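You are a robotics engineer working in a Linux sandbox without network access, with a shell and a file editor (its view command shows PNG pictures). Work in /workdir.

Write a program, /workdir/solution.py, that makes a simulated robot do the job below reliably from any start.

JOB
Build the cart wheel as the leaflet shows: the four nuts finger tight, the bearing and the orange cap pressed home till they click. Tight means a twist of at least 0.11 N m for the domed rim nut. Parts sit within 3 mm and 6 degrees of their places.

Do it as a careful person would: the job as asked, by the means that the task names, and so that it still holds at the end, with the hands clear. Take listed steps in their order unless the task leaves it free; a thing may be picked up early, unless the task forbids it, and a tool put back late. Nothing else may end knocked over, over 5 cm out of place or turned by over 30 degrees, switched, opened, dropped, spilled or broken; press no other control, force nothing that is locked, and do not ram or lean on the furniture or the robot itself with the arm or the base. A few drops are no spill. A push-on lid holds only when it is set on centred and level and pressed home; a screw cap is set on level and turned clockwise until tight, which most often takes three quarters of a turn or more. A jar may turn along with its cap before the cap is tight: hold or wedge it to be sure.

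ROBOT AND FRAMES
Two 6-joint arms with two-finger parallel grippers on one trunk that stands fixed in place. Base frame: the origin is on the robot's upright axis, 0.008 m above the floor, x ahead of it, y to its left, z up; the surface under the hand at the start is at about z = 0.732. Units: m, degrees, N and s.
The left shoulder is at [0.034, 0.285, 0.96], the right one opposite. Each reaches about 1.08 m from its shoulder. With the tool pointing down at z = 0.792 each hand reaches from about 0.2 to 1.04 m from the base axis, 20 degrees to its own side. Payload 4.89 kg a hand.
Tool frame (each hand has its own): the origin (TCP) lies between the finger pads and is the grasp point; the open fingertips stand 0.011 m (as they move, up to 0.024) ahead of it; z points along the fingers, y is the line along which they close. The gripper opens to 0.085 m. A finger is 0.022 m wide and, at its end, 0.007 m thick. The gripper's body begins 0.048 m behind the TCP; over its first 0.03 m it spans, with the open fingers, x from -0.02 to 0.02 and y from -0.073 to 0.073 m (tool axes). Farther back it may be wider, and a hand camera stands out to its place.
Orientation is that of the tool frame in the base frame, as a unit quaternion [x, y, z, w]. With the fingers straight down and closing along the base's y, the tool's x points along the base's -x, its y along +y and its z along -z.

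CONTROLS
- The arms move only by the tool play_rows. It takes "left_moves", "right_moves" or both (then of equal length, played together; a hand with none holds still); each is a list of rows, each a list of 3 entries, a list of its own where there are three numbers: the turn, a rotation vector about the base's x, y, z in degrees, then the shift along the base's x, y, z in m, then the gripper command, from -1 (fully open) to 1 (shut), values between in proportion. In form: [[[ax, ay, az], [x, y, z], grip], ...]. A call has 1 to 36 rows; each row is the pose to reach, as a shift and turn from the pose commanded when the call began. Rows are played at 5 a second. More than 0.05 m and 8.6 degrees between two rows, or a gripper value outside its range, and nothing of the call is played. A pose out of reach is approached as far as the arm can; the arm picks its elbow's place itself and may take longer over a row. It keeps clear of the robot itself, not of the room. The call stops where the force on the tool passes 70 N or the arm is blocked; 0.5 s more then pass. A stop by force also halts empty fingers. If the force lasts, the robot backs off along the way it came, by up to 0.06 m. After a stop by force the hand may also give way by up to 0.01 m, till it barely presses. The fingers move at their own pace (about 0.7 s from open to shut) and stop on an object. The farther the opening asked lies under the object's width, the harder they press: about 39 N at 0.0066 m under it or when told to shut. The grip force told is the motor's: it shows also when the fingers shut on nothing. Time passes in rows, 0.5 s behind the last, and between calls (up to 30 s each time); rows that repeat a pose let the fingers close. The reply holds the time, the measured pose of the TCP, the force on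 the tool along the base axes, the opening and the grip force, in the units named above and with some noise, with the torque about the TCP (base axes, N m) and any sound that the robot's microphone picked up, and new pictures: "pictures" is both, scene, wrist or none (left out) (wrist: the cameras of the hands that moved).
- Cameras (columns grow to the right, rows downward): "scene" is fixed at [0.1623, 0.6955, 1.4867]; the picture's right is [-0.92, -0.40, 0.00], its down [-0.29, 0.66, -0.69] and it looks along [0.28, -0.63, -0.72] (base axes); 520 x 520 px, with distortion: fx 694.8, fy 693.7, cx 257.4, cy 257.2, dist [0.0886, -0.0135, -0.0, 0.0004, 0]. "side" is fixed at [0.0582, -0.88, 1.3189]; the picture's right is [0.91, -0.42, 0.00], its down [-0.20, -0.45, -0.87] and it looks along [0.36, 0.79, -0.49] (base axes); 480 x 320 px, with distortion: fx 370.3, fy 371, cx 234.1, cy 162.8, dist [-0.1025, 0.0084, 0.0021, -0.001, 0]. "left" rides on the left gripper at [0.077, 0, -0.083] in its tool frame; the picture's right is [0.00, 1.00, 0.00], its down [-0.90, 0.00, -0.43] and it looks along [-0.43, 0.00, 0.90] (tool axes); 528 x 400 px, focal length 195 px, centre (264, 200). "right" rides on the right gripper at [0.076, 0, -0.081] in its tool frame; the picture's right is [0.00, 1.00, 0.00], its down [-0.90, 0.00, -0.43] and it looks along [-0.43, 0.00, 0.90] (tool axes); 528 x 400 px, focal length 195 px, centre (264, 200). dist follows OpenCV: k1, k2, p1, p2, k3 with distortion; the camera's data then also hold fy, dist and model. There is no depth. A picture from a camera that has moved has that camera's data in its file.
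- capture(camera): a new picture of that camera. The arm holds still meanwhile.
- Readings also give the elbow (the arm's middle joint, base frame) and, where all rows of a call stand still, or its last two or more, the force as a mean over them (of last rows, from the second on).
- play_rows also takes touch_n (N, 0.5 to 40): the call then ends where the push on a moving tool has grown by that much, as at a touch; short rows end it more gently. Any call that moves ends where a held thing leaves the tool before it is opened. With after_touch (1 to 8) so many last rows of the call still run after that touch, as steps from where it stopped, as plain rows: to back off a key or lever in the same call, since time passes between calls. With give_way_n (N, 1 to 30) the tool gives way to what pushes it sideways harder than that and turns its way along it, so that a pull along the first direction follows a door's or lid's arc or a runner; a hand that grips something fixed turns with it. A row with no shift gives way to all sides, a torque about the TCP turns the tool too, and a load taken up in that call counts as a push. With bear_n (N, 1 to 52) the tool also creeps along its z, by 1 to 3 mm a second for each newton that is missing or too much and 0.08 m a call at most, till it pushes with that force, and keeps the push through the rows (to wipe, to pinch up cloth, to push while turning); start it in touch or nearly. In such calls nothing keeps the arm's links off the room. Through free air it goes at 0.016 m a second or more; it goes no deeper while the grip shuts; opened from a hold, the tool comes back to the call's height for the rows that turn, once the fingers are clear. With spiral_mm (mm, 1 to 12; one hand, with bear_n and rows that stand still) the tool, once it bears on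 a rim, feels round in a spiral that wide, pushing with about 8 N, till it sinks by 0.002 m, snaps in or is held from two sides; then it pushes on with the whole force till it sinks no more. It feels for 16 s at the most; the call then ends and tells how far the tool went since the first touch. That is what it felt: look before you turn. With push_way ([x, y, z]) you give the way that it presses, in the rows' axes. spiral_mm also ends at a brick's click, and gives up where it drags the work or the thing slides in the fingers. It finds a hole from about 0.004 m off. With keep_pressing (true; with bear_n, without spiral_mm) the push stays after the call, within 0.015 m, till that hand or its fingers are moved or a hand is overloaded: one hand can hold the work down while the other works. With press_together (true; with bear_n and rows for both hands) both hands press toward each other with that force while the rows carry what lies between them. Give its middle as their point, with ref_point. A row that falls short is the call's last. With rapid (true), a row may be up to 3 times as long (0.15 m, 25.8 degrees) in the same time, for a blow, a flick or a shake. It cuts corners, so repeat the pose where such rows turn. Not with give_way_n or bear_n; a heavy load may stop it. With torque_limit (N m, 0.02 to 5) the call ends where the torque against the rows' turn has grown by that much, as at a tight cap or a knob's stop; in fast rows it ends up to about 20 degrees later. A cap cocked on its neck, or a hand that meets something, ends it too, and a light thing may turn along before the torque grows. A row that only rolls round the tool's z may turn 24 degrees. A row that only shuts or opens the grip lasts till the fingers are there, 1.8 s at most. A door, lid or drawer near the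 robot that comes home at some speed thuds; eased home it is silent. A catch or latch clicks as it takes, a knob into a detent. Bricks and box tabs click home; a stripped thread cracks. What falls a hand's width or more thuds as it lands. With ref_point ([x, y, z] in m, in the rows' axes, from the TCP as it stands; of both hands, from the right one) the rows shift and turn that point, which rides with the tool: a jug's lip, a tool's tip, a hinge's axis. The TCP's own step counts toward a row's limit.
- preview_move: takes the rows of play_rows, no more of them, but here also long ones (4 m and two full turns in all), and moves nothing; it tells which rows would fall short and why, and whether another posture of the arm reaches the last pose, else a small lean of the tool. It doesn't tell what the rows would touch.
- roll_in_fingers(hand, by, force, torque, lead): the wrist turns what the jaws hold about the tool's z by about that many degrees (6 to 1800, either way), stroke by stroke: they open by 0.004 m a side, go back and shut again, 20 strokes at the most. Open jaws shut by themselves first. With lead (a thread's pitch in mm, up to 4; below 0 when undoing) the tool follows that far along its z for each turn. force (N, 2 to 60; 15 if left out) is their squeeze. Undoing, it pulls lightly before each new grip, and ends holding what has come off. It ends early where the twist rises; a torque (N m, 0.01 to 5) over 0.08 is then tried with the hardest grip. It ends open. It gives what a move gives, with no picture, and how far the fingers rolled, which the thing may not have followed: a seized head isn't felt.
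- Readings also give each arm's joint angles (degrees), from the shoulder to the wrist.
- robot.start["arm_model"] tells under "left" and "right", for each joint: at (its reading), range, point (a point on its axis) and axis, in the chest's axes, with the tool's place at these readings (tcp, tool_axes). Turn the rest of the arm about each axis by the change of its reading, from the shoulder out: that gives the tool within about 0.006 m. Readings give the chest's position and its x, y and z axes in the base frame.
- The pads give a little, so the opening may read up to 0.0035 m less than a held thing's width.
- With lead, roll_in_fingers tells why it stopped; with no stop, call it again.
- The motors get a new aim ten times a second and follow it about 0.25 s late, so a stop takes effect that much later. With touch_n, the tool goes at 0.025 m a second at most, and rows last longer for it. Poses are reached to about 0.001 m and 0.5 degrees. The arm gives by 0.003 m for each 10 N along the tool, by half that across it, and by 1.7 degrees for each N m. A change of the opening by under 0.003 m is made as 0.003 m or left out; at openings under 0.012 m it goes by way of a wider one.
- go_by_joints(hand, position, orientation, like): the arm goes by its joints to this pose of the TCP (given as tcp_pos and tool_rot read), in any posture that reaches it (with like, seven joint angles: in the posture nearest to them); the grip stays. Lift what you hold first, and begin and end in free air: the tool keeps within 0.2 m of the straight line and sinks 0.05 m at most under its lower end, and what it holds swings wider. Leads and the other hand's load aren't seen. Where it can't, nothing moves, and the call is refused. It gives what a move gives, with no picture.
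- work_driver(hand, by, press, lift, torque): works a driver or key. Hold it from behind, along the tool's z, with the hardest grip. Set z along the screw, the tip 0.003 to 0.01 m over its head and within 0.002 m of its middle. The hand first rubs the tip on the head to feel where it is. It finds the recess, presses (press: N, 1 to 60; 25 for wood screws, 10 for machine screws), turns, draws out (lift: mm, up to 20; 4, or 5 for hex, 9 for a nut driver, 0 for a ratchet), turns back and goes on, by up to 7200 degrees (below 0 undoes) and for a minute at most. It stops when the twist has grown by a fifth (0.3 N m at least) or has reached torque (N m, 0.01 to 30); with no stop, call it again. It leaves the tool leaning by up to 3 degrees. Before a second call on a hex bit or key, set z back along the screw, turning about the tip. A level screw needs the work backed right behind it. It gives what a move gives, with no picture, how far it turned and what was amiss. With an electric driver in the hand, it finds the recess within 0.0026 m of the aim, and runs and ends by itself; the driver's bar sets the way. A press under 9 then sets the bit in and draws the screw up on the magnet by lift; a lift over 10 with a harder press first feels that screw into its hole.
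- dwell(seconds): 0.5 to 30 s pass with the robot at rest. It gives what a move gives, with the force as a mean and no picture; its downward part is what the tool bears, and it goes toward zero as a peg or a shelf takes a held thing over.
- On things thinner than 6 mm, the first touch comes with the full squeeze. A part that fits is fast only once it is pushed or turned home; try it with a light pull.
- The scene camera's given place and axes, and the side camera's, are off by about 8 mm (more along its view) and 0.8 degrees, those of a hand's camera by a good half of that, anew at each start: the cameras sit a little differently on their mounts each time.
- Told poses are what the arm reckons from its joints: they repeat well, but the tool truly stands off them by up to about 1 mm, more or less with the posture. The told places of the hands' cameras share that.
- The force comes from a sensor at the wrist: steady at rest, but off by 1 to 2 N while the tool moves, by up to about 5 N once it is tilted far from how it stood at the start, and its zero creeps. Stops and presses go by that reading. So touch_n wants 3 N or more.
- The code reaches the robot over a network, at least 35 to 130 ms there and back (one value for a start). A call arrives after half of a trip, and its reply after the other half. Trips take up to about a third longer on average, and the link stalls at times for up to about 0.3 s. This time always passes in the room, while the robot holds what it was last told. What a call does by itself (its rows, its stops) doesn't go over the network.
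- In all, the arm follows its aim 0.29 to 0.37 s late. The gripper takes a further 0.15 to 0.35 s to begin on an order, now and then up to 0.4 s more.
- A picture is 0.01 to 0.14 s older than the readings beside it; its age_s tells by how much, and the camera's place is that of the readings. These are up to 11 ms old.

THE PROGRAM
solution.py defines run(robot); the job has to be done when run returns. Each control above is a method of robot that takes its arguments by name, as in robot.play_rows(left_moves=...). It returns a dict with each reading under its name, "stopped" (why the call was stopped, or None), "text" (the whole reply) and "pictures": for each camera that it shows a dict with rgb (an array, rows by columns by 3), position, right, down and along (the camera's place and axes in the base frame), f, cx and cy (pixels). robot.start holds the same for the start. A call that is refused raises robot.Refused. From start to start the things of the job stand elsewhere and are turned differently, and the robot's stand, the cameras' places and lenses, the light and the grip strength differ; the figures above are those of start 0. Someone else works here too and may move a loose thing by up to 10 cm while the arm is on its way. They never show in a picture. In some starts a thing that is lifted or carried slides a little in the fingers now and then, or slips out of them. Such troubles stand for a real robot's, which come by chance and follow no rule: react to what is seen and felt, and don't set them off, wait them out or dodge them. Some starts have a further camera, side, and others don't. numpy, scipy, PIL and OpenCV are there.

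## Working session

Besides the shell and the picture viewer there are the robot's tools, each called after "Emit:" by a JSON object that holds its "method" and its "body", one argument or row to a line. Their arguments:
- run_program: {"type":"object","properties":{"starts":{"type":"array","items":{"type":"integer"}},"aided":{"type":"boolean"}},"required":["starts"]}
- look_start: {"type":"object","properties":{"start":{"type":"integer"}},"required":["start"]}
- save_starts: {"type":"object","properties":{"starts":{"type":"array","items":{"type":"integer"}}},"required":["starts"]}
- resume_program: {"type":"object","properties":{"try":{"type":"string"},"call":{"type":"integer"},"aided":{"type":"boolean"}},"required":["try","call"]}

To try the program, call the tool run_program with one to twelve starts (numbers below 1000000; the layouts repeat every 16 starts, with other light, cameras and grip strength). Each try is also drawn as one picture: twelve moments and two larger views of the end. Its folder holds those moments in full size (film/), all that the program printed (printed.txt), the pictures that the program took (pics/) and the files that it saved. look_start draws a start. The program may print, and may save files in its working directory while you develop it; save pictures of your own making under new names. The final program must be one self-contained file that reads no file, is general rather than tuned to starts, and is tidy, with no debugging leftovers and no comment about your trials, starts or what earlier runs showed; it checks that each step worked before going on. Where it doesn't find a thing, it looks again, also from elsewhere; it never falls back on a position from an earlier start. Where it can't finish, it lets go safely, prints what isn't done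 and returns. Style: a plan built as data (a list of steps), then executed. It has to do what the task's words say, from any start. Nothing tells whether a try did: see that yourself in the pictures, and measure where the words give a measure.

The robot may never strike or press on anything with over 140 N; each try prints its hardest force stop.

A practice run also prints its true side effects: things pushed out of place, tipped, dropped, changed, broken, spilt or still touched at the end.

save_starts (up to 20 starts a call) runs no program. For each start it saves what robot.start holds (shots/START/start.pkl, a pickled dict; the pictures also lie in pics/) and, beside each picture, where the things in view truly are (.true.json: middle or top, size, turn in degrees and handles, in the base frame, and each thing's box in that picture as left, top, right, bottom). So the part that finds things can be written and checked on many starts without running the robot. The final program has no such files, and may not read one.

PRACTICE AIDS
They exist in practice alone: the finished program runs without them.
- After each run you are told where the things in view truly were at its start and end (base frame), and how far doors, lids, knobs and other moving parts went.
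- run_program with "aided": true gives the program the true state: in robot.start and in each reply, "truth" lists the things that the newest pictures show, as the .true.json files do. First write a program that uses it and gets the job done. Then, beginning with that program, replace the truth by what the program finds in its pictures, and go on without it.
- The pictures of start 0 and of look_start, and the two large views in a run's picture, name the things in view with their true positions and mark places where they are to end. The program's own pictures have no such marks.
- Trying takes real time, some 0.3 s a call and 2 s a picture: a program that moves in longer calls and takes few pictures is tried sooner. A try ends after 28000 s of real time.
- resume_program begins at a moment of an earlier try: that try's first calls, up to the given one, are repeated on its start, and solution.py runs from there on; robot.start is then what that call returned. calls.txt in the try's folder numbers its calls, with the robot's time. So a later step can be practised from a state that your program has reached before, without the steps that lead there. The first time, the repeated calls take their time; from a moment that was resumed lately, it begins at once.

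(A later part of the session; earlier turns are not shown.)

```bash
cd /workdir && cat src/e_bench.py && sed -n 1,330p src/f_job.py
```

```text
class Bench:
    """What is known of the board, the wheel on it and the loose parts around it."""

    def __init__(self, centre):
        self.centre, self.stud_turn = centre, 45.0
        self.board, self.board_axes = centre, np.eye(3)
        self.loose, self.pegs, self.fitted = [], [], []

    def on_board(self, x, y, z=0.0):
        return self.board + self.board_axes @ [x, y, z]

    def in_board(self, points):
        return (points - self.board) @ self.board_axes

    def stud(self, index):
        return self.centre + STUD_CIRCLE * heading(self.stud_turn + 90 * index)

    def levels(self, point, within):
        """Heights of the surfaces that reach to within this distance of a point, the highest first."""
        beyond_board = (abs(self.in_board(point)[:2]) - BOARD_HALF).max()
        beyond_wheel = apart(point, self.centre) - (TYRE.radius if TYRE in self.fitted else DRUM_RADIUS)
        heights = ((PLATE_TOP - 0.001, beyond_wheel < within), (0, beyond_board < within and beyond_wheel > -within),
                   (-BOARD_THICKNESS, beyond_board > -within))
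        return [self.board[2] + height for height, there in heights if there]

    def may_hold(self, part):
        """Whether a loose part can be at this place: not on the leaflet, in a bigger part or on its seat."""
        x, y, z = self.in_board(part.foot)
        on_leaflet = x > 0.2 and abs(y) < 0.35 and part.kind in (CAP, BEARING)
        hidden = any(apart(part.foot, big.foot) < big.kind.radius + 0.003 for big in self.loose if big.kind is PLATE)
        seats = [(self.centre, 0.03)] + [(self.stud(k), 0.006) for k in range(4)]
        in_wheel = z < 0.03 and apart(part.foot, self.centre) < PLATE.radius
        return x > -0.3 and not (on_leaflet or hidden or in_wheel or any(apart(part.foot, p) < r for p, r in seats))

    def obstacles(self, but=None):
        """Rounded blocks in the board's frame: x, y, half length, half width, rounding, top."""
        blocks = [(0, 0, 2, 2, 0, -BOARD_THICKNESS - 0.001), (0, 0, *BOARD_HALF, 0, -0.001)]
        blocks += [(0.6, 0, 0.41 - 0.015 * k, 0.35, 0, 0.04 * (k + 1)) for k in range(7)]
        posts = [(self.centre, PLATE.radius, 0.004), (self.centre, 0.025, HUB_TOP + 0.006),
                 (self.centre, TYRE.radius if TYRE in self.fitted else DRUM_RADIUS, DRUM_TOP - 0.001)]
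        posts += [(self.stud(k), 0.008, 0.078) for k in range(4)] + [(peg, 0.007, 0.017) for peg in self.pegs]
        posts = [post for post in posts if but is None or apart(post[0], but.foot) > 0.004]
        for part in self.loose:
            if part is not but:
                points = part.points() - part.foot
                posts.append((part.foot, apart(points, 0).max(), points[:, 2].max()))
        for foot, radius, height in posts:
            x, y, z = self.in_board(foot)
            blocks.append((x, y, 0, 0, radius, z + height))
        return np.array(blocks)

    def gaps(self, points, blocks):
        """For each point and block: how far the point is beside it, and how far under its top."""
        local = self.in_board(points)[:, None]
        beside = np.linalg.norm(np.maximum(abs(local[..., :2] - blocks[:, :2]) - blocks[:, 2:4], 0), axis=2)
        return beside - blocks[:, 4], blocks[:, 5] - local[..., 2]

    def room(self, points, blocks):
        """The least level gap between the points and whatever stands higher than they."""
        beside, under = self.gaps(points, blocks)
        return beside[under > 0].min(initial=1.0)

    def safe_height(self, body, place, axes, blocks):
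        """The lowest height of the TCP at which the body keeps well clear of all."""
        beside, under = self.gaps(place + body @ axes.T, blocks)
        return place[2] + under[beside < 0.025].max() + 0.014


@dataclass
class Grasp:
    """A pose of the hand on a part. A rough or light one serves only to bring the part to a better place."""
    part: Part
    place: np.ndarray
    axes: np.ndarray
    opening: float
    rough: bool = False
    light: bool = False

    def carried(self):
        """The part's points in the tool frame."""
        return (self.part.points() - self.place) @ self.axes

    def pose_for(self, foot, turn):
        """The hand's pose that has the part's foot at this place, the part turned by this matrix."""
        return foot + turn @ (self.place - self.part.foot), turn @ self.axes

    def levelled(self, spin):
        return rotation(spin * Z) @ rotation(swing(self.part.axes[:, 2], Z))


FINGERS_DOWN = np.diag([1.0, -1.0, -1.0])
HIGH, CRUISE = 1.08, 0.052
STANDING_TILT, TIGHT = 66, 0.2


class Job:
    def __init__(self, robot):
        self.left, self.right = Arm(robot, "left"), Arm(robot, "right")
        self.bench, self.overview, self.left_offset = None, [], None
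        self.phases = itertools.count(60, 45)

    # Getting about

    def body(self, arm):
        points = hand_points(float(arm.width) if arm.load else arm.opening)
        return np.vstack([points, arm.load.carried()]) if arm.load else points

    def lifted(self, arm, place, axes, cruise=CRUISE):
        """The pose, raised till the hand and its load are clear of everything."""
        body, bench = self.body(arm), self.bench
        lowest = max(bench.safe_height(body, place, axes, bench.obstacles()), bench.board[2] + cruise - (body @ axes[2]).min())
        return at_height(place, max(place[2], lowest)), axes

    def travel(self, arm, place, axes, via=(), **options):
        """Up, over whatever lies between, and down to the pose."""
        step, turn = (0.035, 14) if arm.load else (0.05, 22)
        stations = [arm.aim, *via, (place, axes)]
        way = [arm.aim] + [pose for start, end in zip(stations, stations[1:]) for pose in arm.line(start, end, step, turn)]
        heights = np.array([self.lifted(arm, *pose, cruise=0.025 if arm.load else CRUISE)[0][2] for pose in way])
        for i, j in itertools.combinations(range(len(way)), 2):
            heights[i:j + 1] = np.maximum(heights[i:j + 1], np.linspace(heights[i], heights[j], j - i + 1))
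        way = [(at_height(p, z), a) for (p, a), z in zip(way, heights)]
        poses = arm.line(arm.aim, way[0], step, turn) + way[:1] if heights[0] > arm.aim[0][2] + 0.004 else []
        for start, end in zip(way, way[1:]):
            poses += arm.line(start, end, 1.5 * step, 25)
        if heights[-1] > place[2] + 1e-4:
            poses += way[-1:] + arm.line(way[-1], (place, axes), 0.025, turn)
        arm.glide(poses, **options)

    def settle_at(self, arm, place, axes, via=()):
        self.travel(arm, place, axes, via)
        arm.glide([(place, axes)])

    def withdraw(self, arm):
        """Take the hand up and to its own side."""
        arm.rise(max(0.01, HIGH - arm.aim[0][2]) if self.bench is None else 0.03, step=0.04)
        pose = np.array([0.5, 1.15 * arm.base[1], HIGH]), DOWN
        if self.bench is None:
            arm.glide(arm.line(arm.aim, pose, 0.05, 22))
        else:
            self.travel(arm, *pose)

    def cheapest(self, arm, options, purpose):
        """Of (cost, poses, choice), the cheapest choice whose poses the arm reaches."""
        failed = []
        for _, poses, choice in sorted(options, key=lambda option: option[0]):
            wrist = poses[-1][0] - 0.242 * poses[-1][1][:, 2]
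            alike = sum(np.linalg.norm(wrist - other) < 0.02 for other in failed)
            if alike < 2 and all(abs(arm.lean_and_roll(*pose)[1]) < 170 for pose in poses):
                if arm.reaches([(at_height(arm.aim[0], max(arm.aim[0][2], poses[0][0][2])), arm.aim[1]), *poses]):
                    return choice
                failed.append(wrist)
        raise Trouble(f"the {arm.side} hand finds no way to {purpose}")

    # Looking

    def view_poses(self, arm, point, height, spread):
        """Poses with the camera over a point: one straight above it, or three in a ring."""
        options, roll_now, facing = [], arm.lean_and_roll(*arm.aim)[1], arm.facing(point)
        ring = height * (Z - 0.09 * X) + spread * heading(next(self.phases) + np.array([0, 120, 240]))
        for roll, pitch in itertools.product(range(-135, 136, 45), (0, 18, -18)):
            turn = rotation(pitch * heading(facing + 90)) @ rotation((facing + roll) * Z)
            axes, eyes = turn @ DOWN, point + ring @ turn.T
            wanted = [eye - axes @ CAMERA for eye in eyes[:3 if spread else 1]]
            poses = [self.lifted(arm, place, axes) for place in wanted]
            raised = max(pose[0][2] - place[2] for pose, place in zip(poses, wanted))
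            options.append((raised * 4000 + abs(pitch) * 20 + abs(roll - roll_now) + abs(roll) / 2, poses, poses))
        return self.cheapest(arm, options, "look there")

    def views(self, arm, point, height=0.14, spread=0.032):
        shots = []
        for pose in self.view_poses(arm, point, height, spread):
            self.travel(arm, *pose, pictures="wrist")
            shots.append(arm.shot())
        return shots

    def inspect(self, point, half=0.045):
        """Look closely at a place, and note the small parts that rest there."""
        bench, arm = self.bench, self.right
        shots = self.views(arm, at_height(point, bench.levels(point, 0.01)[0]))
        found = []
        for level, look in itertools.product(bench.levels(point, half), LOOKS):
            for guess in spot(shots, look, at_height(point, level + 0.004), half):
                part = refine(shots, look, guess)
                rests = any(-0.005 < part.foot[2] - z < 0.015 for z in bench.levels(part.foot, 0.025))
                if part.score > look.enough and rests and bench.may_hold(part):
                    found.append(self.grounded(part))
        before = [part for part in bench.loose if part.kind not in OUTLINES and abs(part.foot - point)[:2].max() < half - 0.008]
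        found = distinct(found)
        for part, old in itertools.product(found, bench.loose):
            if part.kind is old.kind and apart(part.foot, old.foot) < 0.012:
                before.append(old)
                if part.kind in (WASHER, NUT) and not (part.lying or old.lying):
                    part.axes = old.axes
        bench.loose = [part for part in bench.loose if part not in before] + found
        for part in filter(self.on_peg, found):
            bench.pegs = [peg for peg in bench.pegs if apart(peg, part.foot) > 0.009] + [part.foot - PEG_SEAT * Z]
        return found

    def grounded(self, part):
        """The part set flat on the surface under it, unless it plainly leans."""
        levels = self.bench.levels(part.foot, 0.008)
        if part.kind is WASHER:
            levels.append(self.bench.board[2] + PEG_SEAT)
        level = min(levels, key=lambda z: abs(z - part.foot[2]))
        if part.lean() > 9:
            return part
        return replace(part, foot=at_height(part.foot, level), axes=rotation(angle_of(part.axes[:, 0]) * Z))

    def survey(self, spots):
        """Look down on these places of the board's frame, and note what seems to lie there."""
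        bench, arm, found, shots = self.bench, self.right, [], []
        for x, y in spots:
            try:
                shot, = self.views(arm, bench.on_board(x, y), 0.22, 0)
            except Trouble:
                continue
            shots.append(shot)
            below = bench.on_board(x, y, -BOARD_THICKNESS / 2)
            for look in LOOKS:
                for part in spot([shot], look, below, 0.15):
                    pixel = shot.pixel(part.foot + look.height * Z)
                    level = bench.levels(part.foot, 1e-6)[0] + PEG_SEAT / 2 * (look.kind is WASHER)
                    part.foot = shot.on_level(pixel, level + look.height) - look.height * Z
                    if part.score > 0.9 * look.enough and shot.shows(pixel, 12) and bench.may_hold(part):
                        found.append(part)
        known = [part for part in bench.loose if part.kind not in OUTLINES]
        bench.loose += [part for part in distinct(found) if all(apart(part.foot, old.foot) > 0.02 for old in known)]
        return shots

    def find(self, kind, near=None):
        """A loose part of this kind as it rests now; the search widens till one is found."""
        bench = self.bench
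        near = self.right.place if near is None else near
        for spots in (None, [bench.in_board(near)[:2]], *SWEEPS):
            if spots:
                self.survey(spots)
            guesses = [part for part in bench.loose if part.kind is kind]
            for guess in sorted(guesses, key=lambda part: apart(part.foot, near) - self.on_peg(part)):
                found = [part for part in self.inspect(guess.foot) if part.kind is kind]
                if found:
                    return min(found, key=lambda part: apart(part.foot, guess.foot))
                self.survey([bench.in_board(guess.foot)[:2]])
        raise Trouble(f"no {kind.name} is to be seen")

    def find_big(self, arm, kind):
        """The tyre or the plate as it rests now."""
        bench = self.bench
        old = next(part for part in bench.loose if part.kind is kind)
        guess = old.foot
        for rise in (0, 0, 0.08, 0, 0.12, 0):
            shots = self.views(arm, at_height(guess, bench.board[2]), 2.5 * kind.radius + rise, 0.03)
            rough, _ = best_place(shots, OUTLINES[kind], grid(at_height(guess, bench.board[2]), (0.2, 0.2, 0), 0.004), 2.5)
            part = fit_round(shots, kind, rough, 0.012)
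            if part.score > 0.35 and apart(part.foot, guess) < 0.025 and not rise:
                if kind is PLATE:
                    part.axes = part.axes @ rotation(best_turn(shots, lambda turn, _: hole_outline(part, turn)) * Z)
                part = self.grounded(part) if part.lean() < 2.5 else part
                bench.loose[bench.loose.index(old)] = part
                return part
            guess = part.foot if part.score > 0.2 else guess
        raise Trouble(f"the {kind.name} is not to be seen")

    def calibrate(self, arm):
        """Where the rim stands for this arm, and how its camera truly sits."""
        shots, centre = [], self.bench.centre
        for roll, lean, ahead in ((-120, 0 * X, 0.03), (0, 25 * X, 0), (0, -20 * Y, 0), (120, 0 * X, 0.03)):
            options = []
            for away in (0, 12, 24):
                turn = rotation((arm.facing(centre) + roll) * Z)
                axes = rotation(away * heading(arm.facing(centre) - 90)) @ turn @ rotation(lean) @ DOWN
                place, _ = self.lifted(arm, centre + ahead * turn[:, 0], axes)
                options.append((away, [(place + 0.012 * Z, axes)], (place + 0.012 * Z, axes)))
            self.travel(arm, *self.cheapest(arm, options, "look at the rim"), pictures="wrist")
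            shots.append(arm.shot())
        centre, arm.mount = fit_mount(shots, centre)
        return centre, shots

    def measure_wheel(self):
        """Look at the wheel again, as it has some play on the board."""
        bench = self.bench
        shots = self.views(self.right, bench.centre + PLATE_TOP * Z, 0.17, 0.04)
        edge = rings((PLATE.radius, PLATE_TOP), count=90) if PLATE in bench.fitted else DRUM_OUTLINE
        centre, score = best_place(shots, edge, grid(bench.centre, (0.02, 0.02, 0), 0.001), 1.5)
        if score < 0.25:
            raise Trouble("the wheel is not where it was")
        bench.centre = at_height(fit_outline(shots, lambda x, _: placed(edge, x, np.eye(3)), centre), bench.centre[2])
        turn = best_turn(shots, lambda turn, shot: stud_outline(bench.centre, turn, shot))
        bench.stud_turn += wrap(turn - bench.stud_turn, 90)
        return shots

    # Handling

    def grasps(self, part):
        """The ways to grip a part, as (cost, grasp, width between the pads)."""
        kind = part.kind
        light = kind is WASHER and not self.on_peg(part)
        period = 15 if light else {WASHER: 45, NUT: 60}.get(kind, 15)
        tips = 0.0005 if part.lying else -0.005 if self.on_peg(part) else kind.tips
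        for turn, lean in itertools.product(range(0, 360, 15), (0, 6, -6, 12, -12, 20, -20)):
            width, shift, rough, cost = 2 * kind.radius, np.zeros(3), part.lean() > 9, abs(lean) * 4
            if part.lying:
                along, across = abs(heading(turn))[1::-1]
                width = kind.height * along + 2.2 * kind.radius * across
                rough = turn != 0 or lean not in ((0, 6) if kind is NUT else (6, 12))
                cost = cost + 3 * abs(wrap(turn, 90)) if rough else 12 - lean
                shift[0] = 0 if rough else kind.height / 2 - min(0.011, 0.26 * kind.height)
            elif kind is TYRE:
                width, shift[1] = TYRE.radius - TYRE_BORE, (TYRE.radius + TYRE_BORE) / 2
            elif kind is PLATE:
                width = 2 * COLLAR_RADIUS
            else:
                rough = rough or lean != 0 or turn % period != 0
            opening = kind.opening + part.lying * (width - 2 * kind.radius)
            axes = part.axes @ rotation(turn * Z) @ rotation(lean * Y) @ FINGERS_DOWN
            shift[2] = tips + 0.011 * abs(np.sin(np.radians(lean)))
            for aside in (0, -0.005, 0.005) if rough else (0,):
                place = part.foot + part.axes @ rotation(turn * Z) @ (shift + aside * X) - fingertip(width) * axes[:, 2]
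                cost_here = cost + 400 * rough + 4000 * abs(aside) + 1000 * abs(axes[2, 1])
                yield cost_here, Grasp(part, place, axes, opening, rough or light, light), width

    def on_peg(self, part):
        return part.kind is WASHER and abs(part.foot[2] - self.bench.board[2] - PEG_SEAT) < 0.003

    def choose_grasp(self, arm, part):
        options, blocks, roll_now = [], self.bench.obstacles(but=part), arm.lean_and_roll(*arm.aim)[1]
        for cost, grasp, width in self.grasps(part):
            room = self.bench.room(grasp.place + hand_points(grasp.opening, width) @ grasp.axes.T, blocks)
            if room > 0.001:
                roll = arm.lean_and_roll(grasp.place, grasp.axes)[1]
                cost += 1e4 * max(0, 0.008 - room) + 0.05 * abs(roll - roll_now) + 0.05 * abs(roll)
                options.append((cost, [(grasp.place + 0.06 * Z, grasp.axes), (grasp.place, grasp.axes)], grasp))
        return self.cheapest(arm, options, f"grip the {part.kind.name}")

    def take(self, arm, part):
        """Grip a part and lift it."""
        grasp, kind = self.choose_grasp(arm, part), part.kind
        to_ground = grasp.light or kind is NUT or part.lying
        tips = grasp.place[2] + fingertip(grasp.opening) * grasp.axes[2, 2]
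        hover = part.points()[:, 2].max() - tips + 0.014
        arm.opening = grasp.opening
        self.settle_at(arm, grasp.place + hover * Z, grasp.axes)
        ground = 0.0005 if part.lying else kind.tips
        touched = arm.lower(grasp.place - to_ground * ground * Z, grasp.axes, 0.004 * to_ground)
        if touched and arm.place[2] > grasp.place[2] + 0.002:
            arm.rise(hover)
            raise Trouble(f"the fingers met something on their way to the {kind.name}")
        if grasp.light:
            self.pinch_lightly(arm, grasp)
        else:
            if touched:
                arm.rise(ground if to_ground else 0.001)
            arm.grip(kind.shut)
        if not arm.holds(grasp):
            arm.grip(grasp.opening)
            arm.rise(hover)
            raise Trouble(f"the fingers did not get the {kind.name}")
        arm.load = grasp
        self.bench.loose.remove(part)
        arm.rise(0.009, step=0.0015 if grasp.light or kind is TYRE else 0.004)
        return grasp

    def pinch_lightly(self, arm, grasp):
        """A firm grip squeezes out a washer that lies flat: find the opening that barely holds it."""
        aim = 0.0225
        for _ in range(8):
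            arm.rise(-0.003)
            arm.grip(aim)
            if 0.8 < arm.squeeze < 4.8:
                return
            aim += np.clip((arm.squeeze - 2.8) / 7000, -0.0004, 0.0006)
            arm.grip(grasp.opening)
            arm.move(grasp.place + 0.002 * Z, grasp.axes)
            arm.lower(grasp.place, grasp.axes)

    def put_down(self, arm, turns, lying):
        """Set the held part on a free place of the board, turned by one of the given matrices."""
        bench, grasp = self.bench, arm.load
        kind, blocks, options = grasp.part.kind, bench.obstacles(), []
        release = min(FULL_OPENING, float(arm.width) + 0.011)
        hand = hand_points(release, float(arm.width))
        size = max(kind.radius, kind.height / 2)
        places = [bench.on_board(x, y) for x, y, _ in grid(0, (*(BOARD_HALF - size - 0.02), 0), 0.02)]

        def drawback(place):
            room = bench.room(place[None], blocks) - size
            return 3000 * max(0, 0.05 - room) + 100 * apart(place, arm.place) + 1e4 * max(0, 0.17 + size - apart(place, bench.centre))

        for place in sorted(places, key=drawback)[:12]:
            for cost, turn in turns(place):
                tcp, axes = grasp.pose_for(np.zeros(3), turn)
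                load = tcp + grasp.carried() @ axes.T
                lowest = min(load[:, 2].min(), (tcp + hand @ axes.T)[:, 2].min())
                tcp += place - at_height(load.mean(0), lowest)
                room = bench.room(tcp + hand @ axes.T, blocks)
                if room > 0.003:
```

```bash
cd /workdir && sed -n 330,680p src/f_job.py
```

```text
                if room > 0.003:
                    cost += drawback(place) + 3000 * max(0, 0.02 - room) + 0.1 * np.linalg.norm(rotvec(turn))
                    options.append((cost, [(tcp + 0.05 * Z, axes), (tcp, axes)], (place, turn, tcp, axes)))
        place, turn, tcp, axes = self.cheapest(arm, options, f"set the {kind.name} down")
        self.travel(arm, tcp + 0.012 * Z, axes)
        arm.lower(tcp, axes, 0.008, force=3)
        resting = turn @ grasp.part.axes if lying == grasp.part.lying else rotation(
            (angle_of(axes[:, 1]) + 90 + 30 * (arm.width > 0.0138)) * Z)
        arm.let_go(release)
        bench.loose.append(Part(kind, place, resting, lying))
        arm.rise(0.02)
        return place

    def park(self, arm):
        """Lay the held part aside; a lightly held washer goes on a free peg, where the fingers can get round it."""
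        bench, grasp = self.bench, arm.load

        def turns(place):
            for turn in map(grasp.levelled, range(-180, 180, 30)):
                awkward = abs(wrap(angle_of(-turn @ grasp.part.axes[:, 0]) - arm.facing(place))) > 125
                yield 200 * (grasp.part.lying and awkward), turn

        pegs = [peg for peg in bench.pegs if apart(peg, bench.centre) > TYRE.radius + 0.02
                and all(apart(peg, part.foot) > 0.025 for part in bench.loose)]
        if not (grasp.light and pegs):
            return self.put_down(arm, turns, grasp.part.lying)
        peg = min(pegs, key=lambda peg: apart(peg, arm.place)) + PEG_SEAT * Z
        place, axes = self.offer(arm, peg + 0.004 * Z, cost=self.across_radius)
        arm.lower(place, axes, 0.003, force=3)
        arm.let_go(WASHER.opening)
        bench.loose.append(Part(WASHER, peg, rotation(angle_of(axes[:, 0]) * Z)))
        arm.rise(0.02)
        return peg

    def stand_up(self, arm):
        """Tip the hand over, so that the part which lay along its x is set on its foot."""
        grasp = arm.load

        def turns(place):
            return [(abs(aside - 90) / 2, rotation((arm.facing(place) + aside) * Z) @ rotation(-STANDING_TILT * Y)
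                     @ FINGERS_DOWN @ grasp.axes.T) for aside in range(30, 151, 20)]
        return self.put_down(arm, turns, False)

    def fetch(self, kind):
        """Take up a part of this kind upright and from above, after laying or standing it in the open if need be."""
        arm, near = self.right, None
        for _ in range(6):
            grasp = self.take(arm, self.find(kind, near))
            if not (grasp.rough or grasp.part.lying):
                return
            near = self.park(arm) if grasp.rough else self.stand_up(arm)
        raise Trouble(f"the {kind.name} does not come upright into the hand")

    def offer(self, arm, foot, spins=range(-180, 180, 15), cost=lambda place, axes: 0):
        """Bring the held part level over its seat, its foot a little above this place."""
        grasp, options = arm.load, []
        for spin in spins:
            pose = grasp.pose_for(foot, grasp.levelled(spin))
            options.append((cost(*pose) + 0.1 * abs(spin), [(pose[0] + 0.03 * Z, pose[1]), pose], pose))
        place, axes = self.cheapest(arm, options, f"bring the {grasp.part.kind.name} to its seat")
        self.settle_at(arm, place + 0.008 * Z, axes, self.round_hub(arm, place))
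        return place, axes

    def across_radius(self, place, axes):
        """Zero where the fingers close along the wheel's round."""
        return 100 * abs(axes[:, 1] @ unit((place - self.bench.centre) * [1, 1, 0]))

    def off_gap(self, axes):
        """By how many degrees the fingers' line is off a gap between the studs."""
        return abs(wrap(angle_of(axes[:, 1]) - self.bench.stud_turn - 45, 90))

    def round_hub(self, arm, place):
        """A station that keeps a small part from passing over the open hub."""
        along = unit((place - arm.place) * [1, 1, 0])
        aside = np.cross(Z, along)
        to_hub = self.bench.centre - place
        if arm.load.part.kind not in (WASHER, NUT) or to_hub @ along > 0 or abs(to_hub @ aside) > 0.04:
            return []
        return [(at_height(self.bench.centre - np.copysign(0.065, to_hub @ aside) * aside, place[2]), arm.aim[1])]

    def insert(self, arm, place, axes, depth, enough, spiral=3):
        """Lower the held part by up to depth below place, feeling for the way in; tells how far it went."""
        arm.lower(place, axes, 0.004, force=3) or arm.lower(place - depth * Z, axes, 0.003, force=3)
        for _ in range(2):
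            if place[2] - arm.place[2] < enough:
                arm.play([arm.aim] * 4, bear_n=6, spiral_mm=spiral)
        return place[2] - arm.place[2]

    def feel_height(self, arm, point, force=4, hover=0.015):
        """The height at which the shut fingers touch, coming down on a point."""
        arm.opening = 0
        place = point + fingertip(0) * Z
        turns = [rotation((self.bench.stud_turn + 45 + 90 * k) * Z) @ DOWN for k in range(4)]
        axes = min(turns, key=lambda axes: abs(arm.lean_and_roll(place, axes)[1]))
        self.settle_at(arm, place + hover * Z, axes)
        arm.lower(place, axes, 0.008, force)
        return arm.place[2] - fingertip(0)

    def press_home(self, kind, top):
        """Press on the part in the hub till it clicks, and check that it is down."""
        arm, point = self.right, self.bench.centre + top * Z
        self.feel_height(arm, point + 0.003 * Z)
        for force in (20, 35, 50):
            arm.play([arm.aim] * 8, bear_n=force)
            clicked = any(word in arm.reply["text"] for word in ("snap", "click"))
            if clicked:
                break
        height = arm.place[2] - fingertip(0)
        arm.move(arm.place + 0.02 * Z, step=0.008)
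        if height > point[2] + (0.002 if clicked else 0.0004):
            raise Trouble(f"the {kind.name} did not click home")

    # Steps

    def find_rim(self):
        """Find the rim from high up, then close by, and feel its height."""
        arm = self.right
        self.withdraw(self.left)
        arm.opening, self.bench, self.overview = FULL_OPENING, None, []
        arm.rise(max(0.01, HIGH - arm.aim[0][2]), step=0.04)
        for x, y in ((0.52, -0.22), (0.72, -0.22), (0.69, 0.0), (0.52, 0.02)):
            arm.glide(arm.line(arm.aim, (np.array([x, y, HIGH - 0.02]), DOWN), 0.05, 22), pictures="wrist")
            self.overview.append(arm.shot())
        space = grid(np.array([0.6, 0, 0.752]), (0.28, 0.26, 0.025), (0.005, 0.005, 0.008))
        self.bench = Bench(best_place(self.overview, RIM_OUTLINE, space, 2)[0])
        centre, shots = self.calibrate(arm)
        bench = self.bench = Bench(centre)
        bench.stud_turn = best_turn(shots, lambda turn, shot: stud_outline(centre, turn, shot))
        bench.board_axes = rotation((bench.stud_turn - 45) * Z)
        between = centre + STUD_CIRCLE * heading(bench.stud_turn - 135) + DRUM_TOP * Z
        centre[2] = self.feel_height(arm, between) - DRUM_TOP
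        arm.rise(0.03)

    def find_plate(self):
        """Take the wood's colour and spot the plate in the first pictures."""
        bench, arm = self.bench, self.right
        for shot in self.overview:
            shot.remount(arm.mount)
        wood = []
        for shot in self.overview:
            pixels = shot.pixel(bench.centre + rings((0.12, 0), (0.15, 0))[0])
            wood += list(shot.sample(shot.rgb, pixels[None])[0, shot.shows(pixels)])
        arm.wood = np.median(wood, 0)
        places = grid(bench.centre, (0.28, 0.5, 0), 0.004)
        foot, _ = best_place(self.overview, OUTLINES[PLATE], places[apart(places, bench.centre) > 0.15], 2)
        bench.loose = [Part(PLATE, foot, np.eye(3))]

    def find_tyre(self):
        bench, arm, shots = self.bench, self.left, []
        for x in (-0.06, 0.08):
            place = bench.on_board(x, 0.36)
            self.travel(arm, np.array([max(0.45, place[0]), max(0.36, place[1]), HIGH]), DOWN, pictures="wrist")
            shots.append(arm.shot())
        places = grid(bench.on_board(0, 0.3), (0.28, 0.28, 0), 0.005)
        foot, _ = best_place(shots, OUTLINES[TYRE], places[apart(places, bench.centre) > 0.19], 2.5)
        bench.loose.append(Part(TYRE, foot, np.eye(3)))

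    def find_small_parts(self):
        bench = self.bench
        shots = self.survey(SWEEPS[0])
        turns = angle_of(bench.board_axes[:, 0]) + np.arange(-1.2, 1.25, 0.1)
        bench.board_axes = rotation(max(turns, key=lambda turn: agreement(shots, lambda _: board_outline(bench.board, turn))) * Z)
        washers = [part for part in bench.loose if part.kind is WASHER]
        for washer in washers:
            washer.foot[2], washer.axes = bench.board[2] + PEG_SEAT, bench.board_axes @ rotation(22.5 * Z)
        bench.pegs = [at_height(washer.foot, bench.board[2]) for washer in washers]

    def clear_tyre_seat(self):
        """Lay aside what the tyre would cover or wall in."""
        bench, arm = self.bench, self.right

        def in_the_way(parts):
            return [part for part in parts if part.kind not in OUTLINES
                    and apart(part.foot, bench.centre) < TYRE.radius + (0.018 if part.kind is WASHER else 0.04)]

        for _ in range(12):
            if not in_the_way(bench.loose):
                return
            place = in_the_way(bench.loose)[0].foot
            found = in_the_way(self.inspect(place))
            if found:
                self.take(arm, min(found, key=lambda part: apart(part.foot, place)))
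                self.park(arm)
            else:
                self.survey([bench.in_board(place)[:2]])
        raise Trouble("parts are still in the tyre's way")

    def fit_tyre(self):
        bench, arm = self.bench, self.left
        self.withdraw(self.right)
        if self.left_offset is None:
            self.left_offset = self.calibrate(arm)[0] - bench.centre
        centre = bench.centre + self.left_offset
        if TYRE not in bench.fitted:
            self.take(arm, self.find_big(arm, TYRE))
            arm.rise(0.03, step=0.006)
            pose = self.offer(arm, centre + DRUM_TOP * Z, cost=lambda place, axes: 300 * apart(place, arm.base) + self.off_gap(axes))
            depth = TYRE.tips - 0.003
            if self.insert(arm, *pose, depth - 0.003, 0.008, spiral=6) < 0.008:
                raise Trouble("the tyre does not go over the rim")
            arm.let_go(0.062)
            bench.fitted.append(TYRE)
            arm.rise(0.04)
        tops = [self.feel_height(arm, centre + 0.1 * heading(arm.facing(centre) + turn) + DRUM_TOP * Z, 12, 0.05)
                for turn in (-95, 95)]
        self.withdraw(arm)
        if max(tops) > centre[2] + DRUM_TOP + 0.003:
            raise Trouble("the tyre is not down on the rim")

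    def fit_plate(self):
        bench, arm = self.bench, self.right
        self.measure_wheel()
        grasp = self.take(arm, self.find_big(arm, PLATE))
        spin = wrap(bench.stud_turn - angle_of(grasp.levelled(0) @ grasp.part.axes[:, 0]), 90)
        pose = self.offer(arm, bench.centre + HUB_TOP * Z, spin + np.array([-180, -90, 0, 90]))
        depth = HUB_TOP - DRUM_TOP
        if self.insert(arm, *pose, depth, depth - 0.006) < depth - 0.006:
            raise Trouble("the face plate does not go over the studs")
        arm.let_go(PLATE.opening)
        bench.fitted.append(PLATE)
        arm.rise(0.04)

    def fit_washer(self, stud):
        bench, arm = self.bench, self.right
        self.fetch(WASHER)
        pose = self.offer(arm, bench.stud(stud) + STUD_TOP * Z, cost=self.across_radius)
        depth = pose[0][2] - fingertip(0.021) - bench.centre[2] - PLATE_TOP
        if self.insert(arm, *pose, depth, depth - 0.003) < depth - 0.003:
            raise Trouble("the washer does not go over the stud")
        arm.let_go(0.032)
        arm.rise(0.03)

    def fit_nut(self, stud):
        bench, arm = self.bench, self.right
        self.fetch(NUT)
        pose = self.offer(arm, bench.stud(stud) + STUD_TOP * Z, range(-180, 180, 5),
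                          lambda *pose: 10 * abs(arm.lean_and_roll(*pose)[1] - 155))
        self.insert(arm, *pose, 0.003, 0.0018, spiral=2)
        self.screw_down(arm)
        arm.let_go(NUT.opening)
        arm.rise(0.03)

    def twist(self, arm, degrees, rate=24.0, **options):
        """Turn the hand clockwise about the stud; a shut hand follows the thread."""
        count = int(abs(degrees) / rate) + 1
        feed = THREAD_PITCH * max(0, degrees) / 360 * Z
        return arm.play([(arm.aim[0] - k * feed, rotation(-k * degrees * Z) @ arm.aim[1])
                         for k in np.arange(1, count + 1) / count], rapid=True, **options)

    def screw_down(self, arm):
        for _ in range(12):
            if self.twist(arm, arm.lean_and_roll(*arm.aim)[1] + 145, torque_limit=0.1):
                while abs(arm.torque[2]) < TIGHT and arm.lean_and_roll(*arm.aim)[1] > -160:
                    self.twist(arm, 3)
            if abs(arm.torque[2]) >= TIGHT:
                return
            grasp, on_corners = arm.load, arm.width > 0.014
            arm.let_go(0.021)
            self.twist(arm, 30 * on_corners - 60 * int((165 - arm.lean_and_roll(*arm.aim)[1]) / 60))
            arm.load = grasp
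            arm.grip(NUT.shut)
        raise Trouble("the nut does not come tight")

    def set_in_hub(self, kind, depth):
        bench, arm = self.bench, self.right
        if kind not in bench.fitted:
            self.fetch(kind)
            pose = self.offer(arm, bench.centre + HUB_TOP * Z, cost=lambda place, axes: self.off_gap(axes))
            if self.insert(arm, *pose, depth, depth - 0.003) < depth - 0.003:
                raise Trouble(f"the {kind.name} does not go into its seat")
            arm.let_go(kind.opening)
            bench.fitted.append(kind)
            arm.rise(0.025)

    def fit_tube(self):
        self.set_in_hub(TUBE, TUBE.tips)

    def fit_bearing(self):
        self.set_in_hub(BEARING, BEARING.tips)
        self.press_home(BEARING, 0.078)

    def fit_cap(self):
        self.set_in_hub(CAP, 0.004)
        self.press_home(CAP, 0.082)

    def hands_clear(self):
        self.withdraw(self.right)

    def recover(self):
        """After a step has failed: lay aside what is still held, and look for what has fallen."""
        for arm in (self.left, self.right):
            if arm.load and arm.holds(arm.load):
                arm.rise(0.02, step=0.005)
                self.park(arm)
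            elif arm.load:
                part = arm.load.part
                foot = arm.place + arm.axes @ arm.load.carried().mean(0)
                arm.let_go(part.kind.opening)
                self.bench.loose.append(replace(part, foot=at_height(foot, self.bench.levels(foot, 1e-6)[0])))
                arm.rise(0.02)


SWEEPS = (
    [(-0.13, 0.07), (-0.13, -0.14), (0.04, -0.15), (0.09, -0.44), (-0.11, -0.48), (-0.12, -0.31)],
    [(x, y) for x, ys in ((-0.17, (0.2, 0, -0.2, -0.4, -0.6)), (0, (-0.58, -0.38, -0.2, 0, 0.2)),
                          (0.15, (0.15, -0.05, -0.25)), (0.2, (-0.42, -0.6))) for y in ys],
)

PLAN = [
    ("find the rim", Job.find_rim),
    ("find the face plate", Job.find_plate),
    ("find the tyre", Job.find_tyre),
    ("find the small parts", Job.find_small_parts),
    ("make room for the tyre", Job.clear_tyre_seat),
    ("put the tyre on the rim", Job.fit_tyre),
    ("put on the face plate", Job.fit_plate),
    ("measure the studs", Job.measure_wheel),
    *[(f"put on washer {k + 1}", Job.fit_washer, k) for k in range(4)],
    ("measure the studs", Job.measure_wheel),
    *[(f"screw on nut {n + 1}", Job.fit_nut, k) for n, k in enumerate((0, 2, 1, 3))],
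    ("measure the hub", Job.measure_wheel),
    ("put in the spacer tube", Job.fit_tube),
    ("press in the bearing", Job.fit_bearing),
    ("press on the cap", Job.fit_cap),
    ("take the hands clear", Job.hands_clear),
]
TRIES = 6


def attempt(action, *arguments):
    try:
        action(*arguments)
        return True
    except Trouble as trouble:
        print(trouble)
        return False


def run(robot):
    job = Job(robot)
    for index, (_, action, *arguments) in enumerate(PLAN):
        for _ in range(TRIES):
            if attempt(action, job, *arguments):
                break
            any(attempt(job.recover) for _ in range(3))
        else:
            attempt(job.hands_clear)
            print("Not done:", "; ".join(step[0] for step in PLAN[index:]))
            return
    print("The wheel is built.")
```

```bash
cd /workdir && cat src/c_looks.py && cat dev/tail.py && cat dev/build.sh dev/ed.py dev/lg.sh dev/sm.sh
```

```text
@dataclass(frozen=True)
class Kind:
    """A part of the kit: its size, and how it is gripped (fingertips over its foot, openings)."""
    name: str
    radius: float
    height: float
    tips: float
    widths: tuple
    opening: float
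    shut: float = 0.0


TYRE = Kind("tyre", 0.125, 0.053, 0.023, (0.044, 0.057), 0.075)
PLATE = Kind("face plate", 0.086, 0.014, 0.0045, (0.044, 0.05), 0.06)
WASHER = Kind("washer", 0.0115, 0.0022, 0.0, (0.0203, 0.024), 0.028, 0.0192)
NUT = Kind("nut", 0.0066, 0.017, 0.002, (0.0105, 0.0205), 0.023)
TUBE = Kind("spacer tube", 0.011, 0.042, 0.03, (0.019, 0.049), 0.032)
BEARING = Kind("bearing", 0.02, 0.013, 0.006, (0.033, 0.042), 0.05)
CAP = Kind("cap", 0.0235, 0.012, 0.004, (0.041, 0.05), 0.057)

BOARD_HALF, BOARD_THICKNESS, PEG_SEAT = np.array([0.16, 0.425]), 0.012, 0.009
DRUM_RADIUS, DRUM_TOP, PLATE_TOP, HUB_TOP = 0.0727, 0.0557, 0.0588, 0.076
STUD_CIRCLE, STUD_TOP, THREAD_PITCH = 0.054, 0.0711, 0.00125
TYRE_BORE, COLLAR_RADIUS = 0.074, 0.024


@dataclass(eq=False)
class Part:
    """A part as it rests: the point under its middle, and its axes (x along it if it lies)."""
    kind: Kind
    foot: np.ndarray
    axes: np.ndarray
    lying: bool = False
    score: float = 0.0

    def points(self):
        radius, height = self.kind.radius, self.kind.height
        if self.lying:
            local = np.array(list(itertools.product((-height / 2, height / 2), (-radius, radius), (0, 2 * radius))))
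        else:
            local = rings((radius, 0), (radius, height), (radius / 2, 0), (radius / 2, height), count=24)[0]
        return self.foot + local @ self.axes.T

    def lean(self):
        return np.linalg.norm(swing(Z, self.axes[:, 2]))


@dataclass(frozen=True)
class Look:
    """How a small part shows from above in one stance: a pattern (over x, y in mm) in a colour map."""
    kind: Kind
    lying: bool
    cue: str
    height: float
    extent: int
    enough: float
    pattern: callable
    turns: range = range(1)
    may_lean: bool = False
    shift: float = 0.0

    @functools.lru_cache(None)
    def template(self, turn=0):
        """The pattern at 1 mm a pixel, and the pixels of it that count."""
        size = 2 * self.extent + 1
        x, y = (np.mgrid[:4 * size, :4 * size] + 0.5) / 4 - size / 2
        c, s, _ = heading(turn)
        fine = np.float32(self.pattern(c * x + s * y, c * y - s * x, np.hypot(x, y)))
        image = cv2.GaussianBlur(cv2.resize(fine, (size, size), interpolation=cv2.INTER_AREA), (0, 0), 0.8)
        used = cv2.dilate(np.float32(abs(image) > 0.15), cv2.getStructuringElement(cv2.MORPH_ELLIPSE, (9, 9)))
        image = (image - image[used > 0].mean()) * used
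        return image / np.linalg.norm(image), used


LOOKS = (
    Look(NUT, True, "grey", 0.0125, 15, 0.72, lambda x, y, r: (abs(y) < 4) & (r < 8.8), range(0, 180, 20), shift=0.001),
    Look(NUT, False, "grey", 0.016, 13, 0.7, lambda x, y, r: (r < 4.4) + 0.3 * (r < 7)),
    Look(TUBE, True, "grey", 0.021, 29, 0.78, lambda x, y, r: (abs(x) < 21) & (abs(y) < 8), range(0, 180, 15), True),
    Look(TUBE, False, "grey", 0.042, 16, 0.65, lambda x, y, r: (r > 8.3) & (r < 11)),
    Look(WASHER, False, "brass", 0.0022, 17, 0.75, lambda x, y, r: (r > 4.3) & (r < 11.5)),
    Look(WASHER, False, "mirror", 0.0022, 17, 0.8, lambda x, y, r: (r > 4.3) & (r < 11.5)),
    Look(BEARING, False, "red", 0.013, 25, 0.65, lambda x, y, r: (abs(r - 13) < 2) - 0.25 * (abs(r - 14) < 6),
         may_lean=True),
    Look(CAP, False, "red", 0.0075, 30, 0.8, lambda x, y, r: r < 24, may_lean=True),
)
FAINT = 0.035


def top_view(shots, cue, centre, half):
    """A colour map of the level through centre at 1 mm a pixel, blended from the shots."""
    rows, columns = np.ceil(np.broadcast_to(half, 2) * 1000).astype(int)
    points = centre + np.mgrid[-rows:rows + 1, -columns:columns + 1, :1].T[0].swapaxes(0, 1) / 1000
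    total, count = 0, 0
    for shot in shots:
        pixels = shot.pixel(points)
        seen = shot.shows(pixels)
        total, count = total + (seen + 1e-3) * shot.sample(shot.cue(cue), pixels), count + seen + 1e-3
    return np.float32(total / count), points, count > 0.5


def spot(shots, look, centre, half):
    """Places on the level through centre where a part may rest."""
    image, points, seen = top_view(shots, look.cue, centre + look.height * Z, half + look.extent / 1000)
    scores = []
    for turn in look.turns:
        template, used = look.template(turn)
        spread = cv2.filter2D(image ** 2, -1, used) - cv2.filter2D(image, -1, used) ** 2 / used.sum()
        scores.append(cv2.filter2D(image, -1, template) / np.sqrt(abs(spread) + used.sum() * FAINT ** 2))
    best, turns = np.max(scores, 0) * seen, np.argmax(scores, 0)
    inside = (abs(points - centre)[..., :2] <= half).all(-1)
    peaks = (best == cv2.dilate(best, np.ones((17, 17)))) & (best > 0.75 * look.enough) & inside
    return [Part(look.kind, points[i, j] - look.height * Z, rotation(look.turns[turns[i, j]] * Z), look.lying, best[i, j])
            for i, j in np.argwhere(peaks)]


def refine(shots, look, part):
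    """The place and lie for which the part's pattern fits all shots best."""
    template, used = look.template()
    pattern = template[used > 0]
    local = np.pad(np.argwhere(used > 0) - look.extent, ((0, 0), (0, 1))) / 1000
    free = np.array([look.may_lean and not look.lying, look.may_lean, look.lying])
    top = part.foot + look.height * part.axes[:, 2]
    shots = [shot for shot in shots if shot.shows(shot.pixel(top + local @ part.axes.T)).mean() > 0.9]
    if len(shots) < 2:
        return replace(part, score=0)

    def pose(x):
        return top + x[:3] / 1000, part.axes @ rotation(3 * x[3:] * free)

    def samples(x):
        place, axes = pose(x)
        values = np.array([map_coordinates(shot.cue(look.cue), shot.pixel(place + local @ axes.T).T[::-1], float, 1, "nearest")
                           for shot in shots])
        values -= values.mean(1, keepdims=True)
        return values / np.sqrt((values ** 2).sum(1, keepdims=True) + len(local) * FAINT ** 2)

    def misses(x):
        return np.append(samples(x) - pattern, x * 0.002)

    def slopes(x):
        return np.array([misses(x + step) - misses(x - step) for step in 0.2 * np.eye(6)]).T / 0.4

    x = least_squares(misses, np.zeros(6), slopes, max_nfev=20, ftol=1e-4).x
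    place, axes = pose(x)
    if look.kind is NUT and look.lying and dome_lead(shots, place, axes) < 0:
        axes = axes @ rotation(180 * Z)
    values = samples(x)
    score = unit(values.mean(0)) @ pattern * np.linalg.norm(values, axis=1).max()
    return Part(look.kind, place + axes @ [look.shift, 0, -look.height], axes, look.lying, score)


def dome_lead(shots, top, axes):
    """Above zero if a lying nut's dome is at its x end: the flat is evenly lit, the dome is not."""
    strip = top + grid(0, (0.0071, 0.0021, 0), 0.0005).reshape(29, -1, 3) @ axes.T
    lead = 0
    for shot in shots:
        light = shot.sample(shot.cue("light"), shot.pixel(strip))
        uneven = (light - light[11:18].mean(0)) ** 2
        lead += np.log((np.sqrt(uneven[21:28].mean()) + 0.005) / (np.sqrt(uneven[1:8].mean()) + 0.005))
    return lead


def distinct(parts):
    """Of sightings that overlap, the best."""
    kept = []
    for part in sorted(parts, key=lambda part: -part.score):
        if all(apart(part.foot, other.foot) > 0.008 + max(part.kind.radius, other.kind.radius) for other in kept):
            kept.append(part)
    return kept


def placed(outline, foot, axes):
    return foot + outline[0] @ axes.T, outline[1] @ axes.T


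DRUM_OUTLINE = rings((DRUM_RADIUS, DRUM_TOP), count=90)
RIM_OUTLINE = rings((DRUM_RADIUS, DRUM_TOP), (0.019, HUB_TOP), count=24)
OUTLINES = {TYRE: rings((0.1245, 0.0405), (0.0751, 0.003), count=36),
            PLATE: rings((PLATE.radius, 0.0026), (COLLAR_RADIUS, PLATE.height), count=36)}


def stud_outline(centre, turn, shot):
    """The flanks of the four studs as a camera sees them."""
    studs = centre + STUD_CIRCLE * heading(turn + 90 * np.arange(4))
    flanks = 0.004 * unit(np.cross(Z, studs - shot.eye))
    points = np.concatenate([studs + side * flanks + h * Z for side in (-1, 1) for h in np.linspace(0.06, 0.07, 5)])
    return points, np.tile(Z, (len(points), 1))


def hole_outline(plate, turn):
    points, tangents = rings((0.0045, 0.0026), count=12)
    holes = STUD_CIRCLE * heading(turn + 90 * np.arange(4))
    return placed(((holes[:, None] + points).reshape(-1, 3), np.tile(tangents, (4, 1))), plate.foot, plate.axes)


def board_outline(centre, turn):
    corners = BOARD_HALF * np.array([[1, 1], [-1, 1], [-1, -1], [1, -1], [1, 1]])
    sides = [np.pad(np.linspace(a, b, 30)[1:-1], ((0, 0), (0, 1))) for a, b in zip(corners, corners[1:])]
    return placed((np.vstack(sides), unit(np.vstack([np.gradient(side, axis=0) for side in sides]))), centre, rotation(turn * Z))


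def best_turn(shots, outline_of):
    """The turn, within a quarter, at which a fourfold outline fits."""
    turn = max(range(90), key=lambda turn: agreement(shots, lambda shot: outline_of(turn, shot)))
    return np.degrees(fit_outline(shots, lambda x, shot: outline_of(np.degrees(x[0]), shot), np.radians([turn]), (2, 1.5))[0])


def fit_round(shots, kind, near, half):
    """The tyre or the plate within half of near, with its lean."""
    foot, _ = best_place(shots, OUTLINES[kind], grid(near, (half, half, 0.013), (0.004, 0.004, 0.006)), 2)

    def outline_of(x, shot):
        return placed(OUTLINES[kind], x[:3], rotation(np.degrees([x[3], x[4], 0])))

    x = fit_outline(shots, outline_of, np.append(foot, [0, 0]), (4, 3, 2, 1.5), lambda x: x[3:] * 10)
    score = agreement(shots, lambda shot: outline_of(x, shot))
    return Part(kind, x[:3], rotation(np.degrees([x[3], x[4], 0])), score=score)


def fit_mount(shots, centre):
    """The rim's foot and the camera's true seat, from views of the drum's edge from all round."""
    found = []
    for shot in shots:
        seen_at, _ = best_place([shot], RIM_OUTLINE, grid(centre, 0.024 * np.ones(3), 0.002), 1.5)
        seen_at = fit_outline([shot], lambda x, _: placed(DRUM_OUTLINE, x, np.eye(3)), seen_at)
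        found.append(shot.nearest_edges(placed(DRUM_OUTLINE, seen_at, np.eye(3)), 1.5))

    def outline_of(x, shot):
        shot.remount(x[3:])
        return placed(DRUM_OUTLINE, x[:3], np.eye(3))

    def prior(x):
        return x[3:] / 0.04

    x = fit_edges(shots, found, outline_of, np.append(centre, np.zeros(6)), 3, prior)
    x = fit_outline(shots, outline_of, x, prior=prior)
    if min(agreement([shot], lambda shot: outline_of(x, shot)) for shot in shots) < 0.25:
        raise Trouble("the rim's edge does not fit the pictures")
    return x[:3], x[3:]


# ---------------------------------------------------------------- development logging
import sys, time, pickle, traceback
np.set_printoptions(precision=1, suppress=True, linewidth=220)
_LOG = open("log.txt", "w", buffering=1)
_S = dict(n=0, t=0, truth={}, job=None, pics={}, last=[])
def _say(*a): print(f"{_S['n']:4d} {_S['t']:6.1f}", *a, file=_LOG)
def _mm(p):
    j = _S["job"]
    return (j.bench.in_board(np.array(p)) if j and j.bench else np.array(p)) * 1e3
def _true(name, p):
    c = [t for t in _S["last"] if name.split()[-1] == t["name"].split()[-1]]
    return min(c, key=lambda t: np.linalg.norm(np.array(t["centre"]) - p), default=None)
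def _part(p):
    t = _true(p.kind.name, p.foot)
    e = "" if t is None else f" err={(p.foot - at_height(t['centre'], t['foot_top_z'][0])) * 1e3} dyaw={wrap(angle_of(p.axes[:, 0]) - t['yaw']):.0f} tilt={t['tilt']}"
    return f"<{p.kind.name.split()[-1]}{' lying' * p.lying} {_mm(p.foot).round()} lean={p.lean():.0f} s={p.score:.2f}{e}>"
class _Robot:
    def __init__(s, robot): s.r = robot; s.start = robot.start; s.Refused = robot.Refused
    def preview_move(s, **k):
        r = s.r.preview_move(**k); _S["n"] += 1
        if "every row" not in r["text"]: _say("      preview", r["text"][:130])
        return r
    def play_rows(s, **k):
        side = "left" if "left_moves" in k else "right"
        r = s.r.play_rows(**k); _S["n"] += 1; _S["t"] = r["t"]; _S["last"] = r.get("truth") or _S["last"]
        f, names = sys._getframe(2), []
        while f and len(names) < 2:
            if not f.f_code.co_name.startswith(("_", "<")): names.append(f.f_code.co_name)
            f = f.f_back
        extra = [l.split("): ")[-1][:48] for l in r["text"].split("\n") if not l.startswith(("left_", "right_", "chest", "t:")) and "joints allow" not in l and "so far" not in l and "pics/" not in l]
        p = np.array(r[side + "_tcp_pos"]); arm = getattr(_S["job"], side); held = ""
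        if arm.load and r.get("truth"):
            t = _true(arm.load.part.kind.name, p)
            if t:
                R = Rotation.from_quat(r[side + "_tool_rot"]).as_matrix()
                held = f"held{((np.array(t['centre']) - p) @ R - arm.load.carried().mean(0)) * 1e3} tilt={t['tilt']}"
        _say("    ", "<".join(names), side[0], len(k[side + "_moves"]), _mm(p), "F", np.array(r[side + "_wrist_force"]).round(), f"Tz={r[side + '_wrist_torque'][2]} w={r[side + '_grip_width'] * 1e3:.1f}/{r[side + '_grasp_force']:.0f}", held, *extra, "PIC" * bool(r["pictures"]))
        if r["pictures"]:
            pic = dict(r["pictures"][side]); pic["rgb"] = cv2.imencode(".png", pic["rgb"])[1]
            with open("shots.pkl", "ab") as f: pickle.dump((_S["n"], pic, arm.mount, arm.wood, r.get("truth"), _S["job"].bench and (_S["job"].bench.centre, _S["job"].bench.stud_turn)), f)
        return r
def _wrap(name, show):
    f = getattr(Job, name)
    def _g(self, *a, **k):
        r = f(self, *a, **k); _say("  " + name, show(self, r, *a)); return r
    setattr(Job, name, _g)
def _wheel(j, *a):
    t = _true("rim", j.bench.centre)
    return f"{j.bench.centre * 1e3} {j.bench.stud_turn:.1f} " + (f"err {(j.bench.centre - t['centre'] + 0.038 * Z) * 1e3} {wrap(j.bench.stud_turn - t['yaw'] - 45, 90):.1f}" if t else "")
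_wrap("inspect", lambda j, r, *a: " ".join(map(_part, r)))
_seen = []
def _new(j, r, *a):
    new = [p for p in j.bench.loose if p not in _seen]; _seen.extend(new)
    return " ".join(_part(p).split(" lean")[0] + f" {p.score:.2f}>" for p in new)
_wrap("survey", _new)
_wrap("find_big", lambda j, r, *a: _part(r))
_wrap("choose_grasp", lambda j, r, arm, p: f"rough={r.rough} lean={np.linalg.norm(arm.lean_and_roll(r.place, r.axes)[0]):.0f} roll={arm.lean_and_roll(r.place, r.axes)[1]:.0f} open={r.opening * 1e3:.0f}")
_wrap("insert", lambda j, r, *a: f"{r * 1e3:.1f} of {a[3] * 1e3:.1f}")
_wrap("feel_height", lambda j, r, *a: f"{(r - j.bench.centre[2]) * 1e3:.1f}")
_wrap("calibrate", lambda j, r, arm: f"{r[0] * 1e3} {arm.mount * 1e3}")
_wrap("measure_wheel", _wheel)
_init = Job.__init__
def _newinit(self, robot): _init(self, robot); _S["job"] = self
Job.__init__ = _newinit
def attempt(action, *arguments):
    name = action.__name__
    _say("STEP", name, *arguments[1:])
    try:
        (getattr(Job, name) if arguments else action)(*arguments); return True
    except Trouble as trouble:
        _say("TROUBLE", name, trouble); _S.setdefault("tr", []).append(f"{_S['n']}:" + str(trouble).replace("the ", "")[:34] + ";"); return False
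_run = run
def run(robot):
    try: _run(_Robot(robot)); _say("END", f"cpu={time.process_time():.0f}"); print(*_S.get("tr", []))
    except Exception: _say("CRASH", traceback.format_exc()[-700:]); print("CRASH")
#!/bin/bash
cd /workdir; cat src/*.py > solution.py; [ "$1" = final ] || cat dev/tail.py >> solution.py; python3 -m py_compile solution.py && wc -l solution.py
import glob
def sub(old,new,count=1):
    hits=[f for f in sorted(glob.glob('/workdir/src/*.py'))+['/workdir/dev/tail.py'] if old in open(f).read()]
    assert len(hits)==1 and (open(hits[0]).read().count(old)==count), (hits,old[:80])
    s=open(hits[0]).read(); open(hits[0],'w').write(s.replace(old,new))
def redef(name,new):
    "replace a def (function or method) by name"
    import re
    hits=[]
    for f in sorted(glob.glob('/workdir/src/*.py')):
        s=open(f).read()
        for m in re.finditer(rf'^( *)def {name}\(.*?\n(?:\1 .*\n|\n(?=\n*\1 ))*',s,re.M): hits.append((f,s,m))
    assert len(hits)==1,(name,len(hits))
    f,s,m=hits[0]; new=new.strip('\n')
    open(f,'w').write(s[:m.start()]+new+'\n'+s[m.end():] if new else s[:m.start()]+s[m.end():].lstrip('\n'))
#!/bin/bash
# lg.sh RUN START [from to] : summary, or the detail between two call numbers
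f=$(ls -d /workdir/runs/*$1_start$2)/log.txt
if [ -z "$3" ]; then grep -v -E '^ *[0-9]+ +[0-9.]+ {5}' $f | cut -c1-${W:-330}; else awk -v a=$3 -v b=$4 '$1>=a && $1<=b' $f | tr -s ' ' | cut -c1-${W:-220}; fi
#!/bin/bash
# sm.sh RUN START FROM [TO]: compact summary from a call number on
f=$(ls -d /workdir/runs/*$1_start$2)/log.txt
grep -v -E '^ *[0-9]+ +[0-9.]+ {5}' $f | grep -v "STEP recover" | awk -v a=$3 -v b=${4:-99999} '$1>=a && $1<=b {$2=""; print}' | tr -s ' ' | cut -c1-${W:-170}
```

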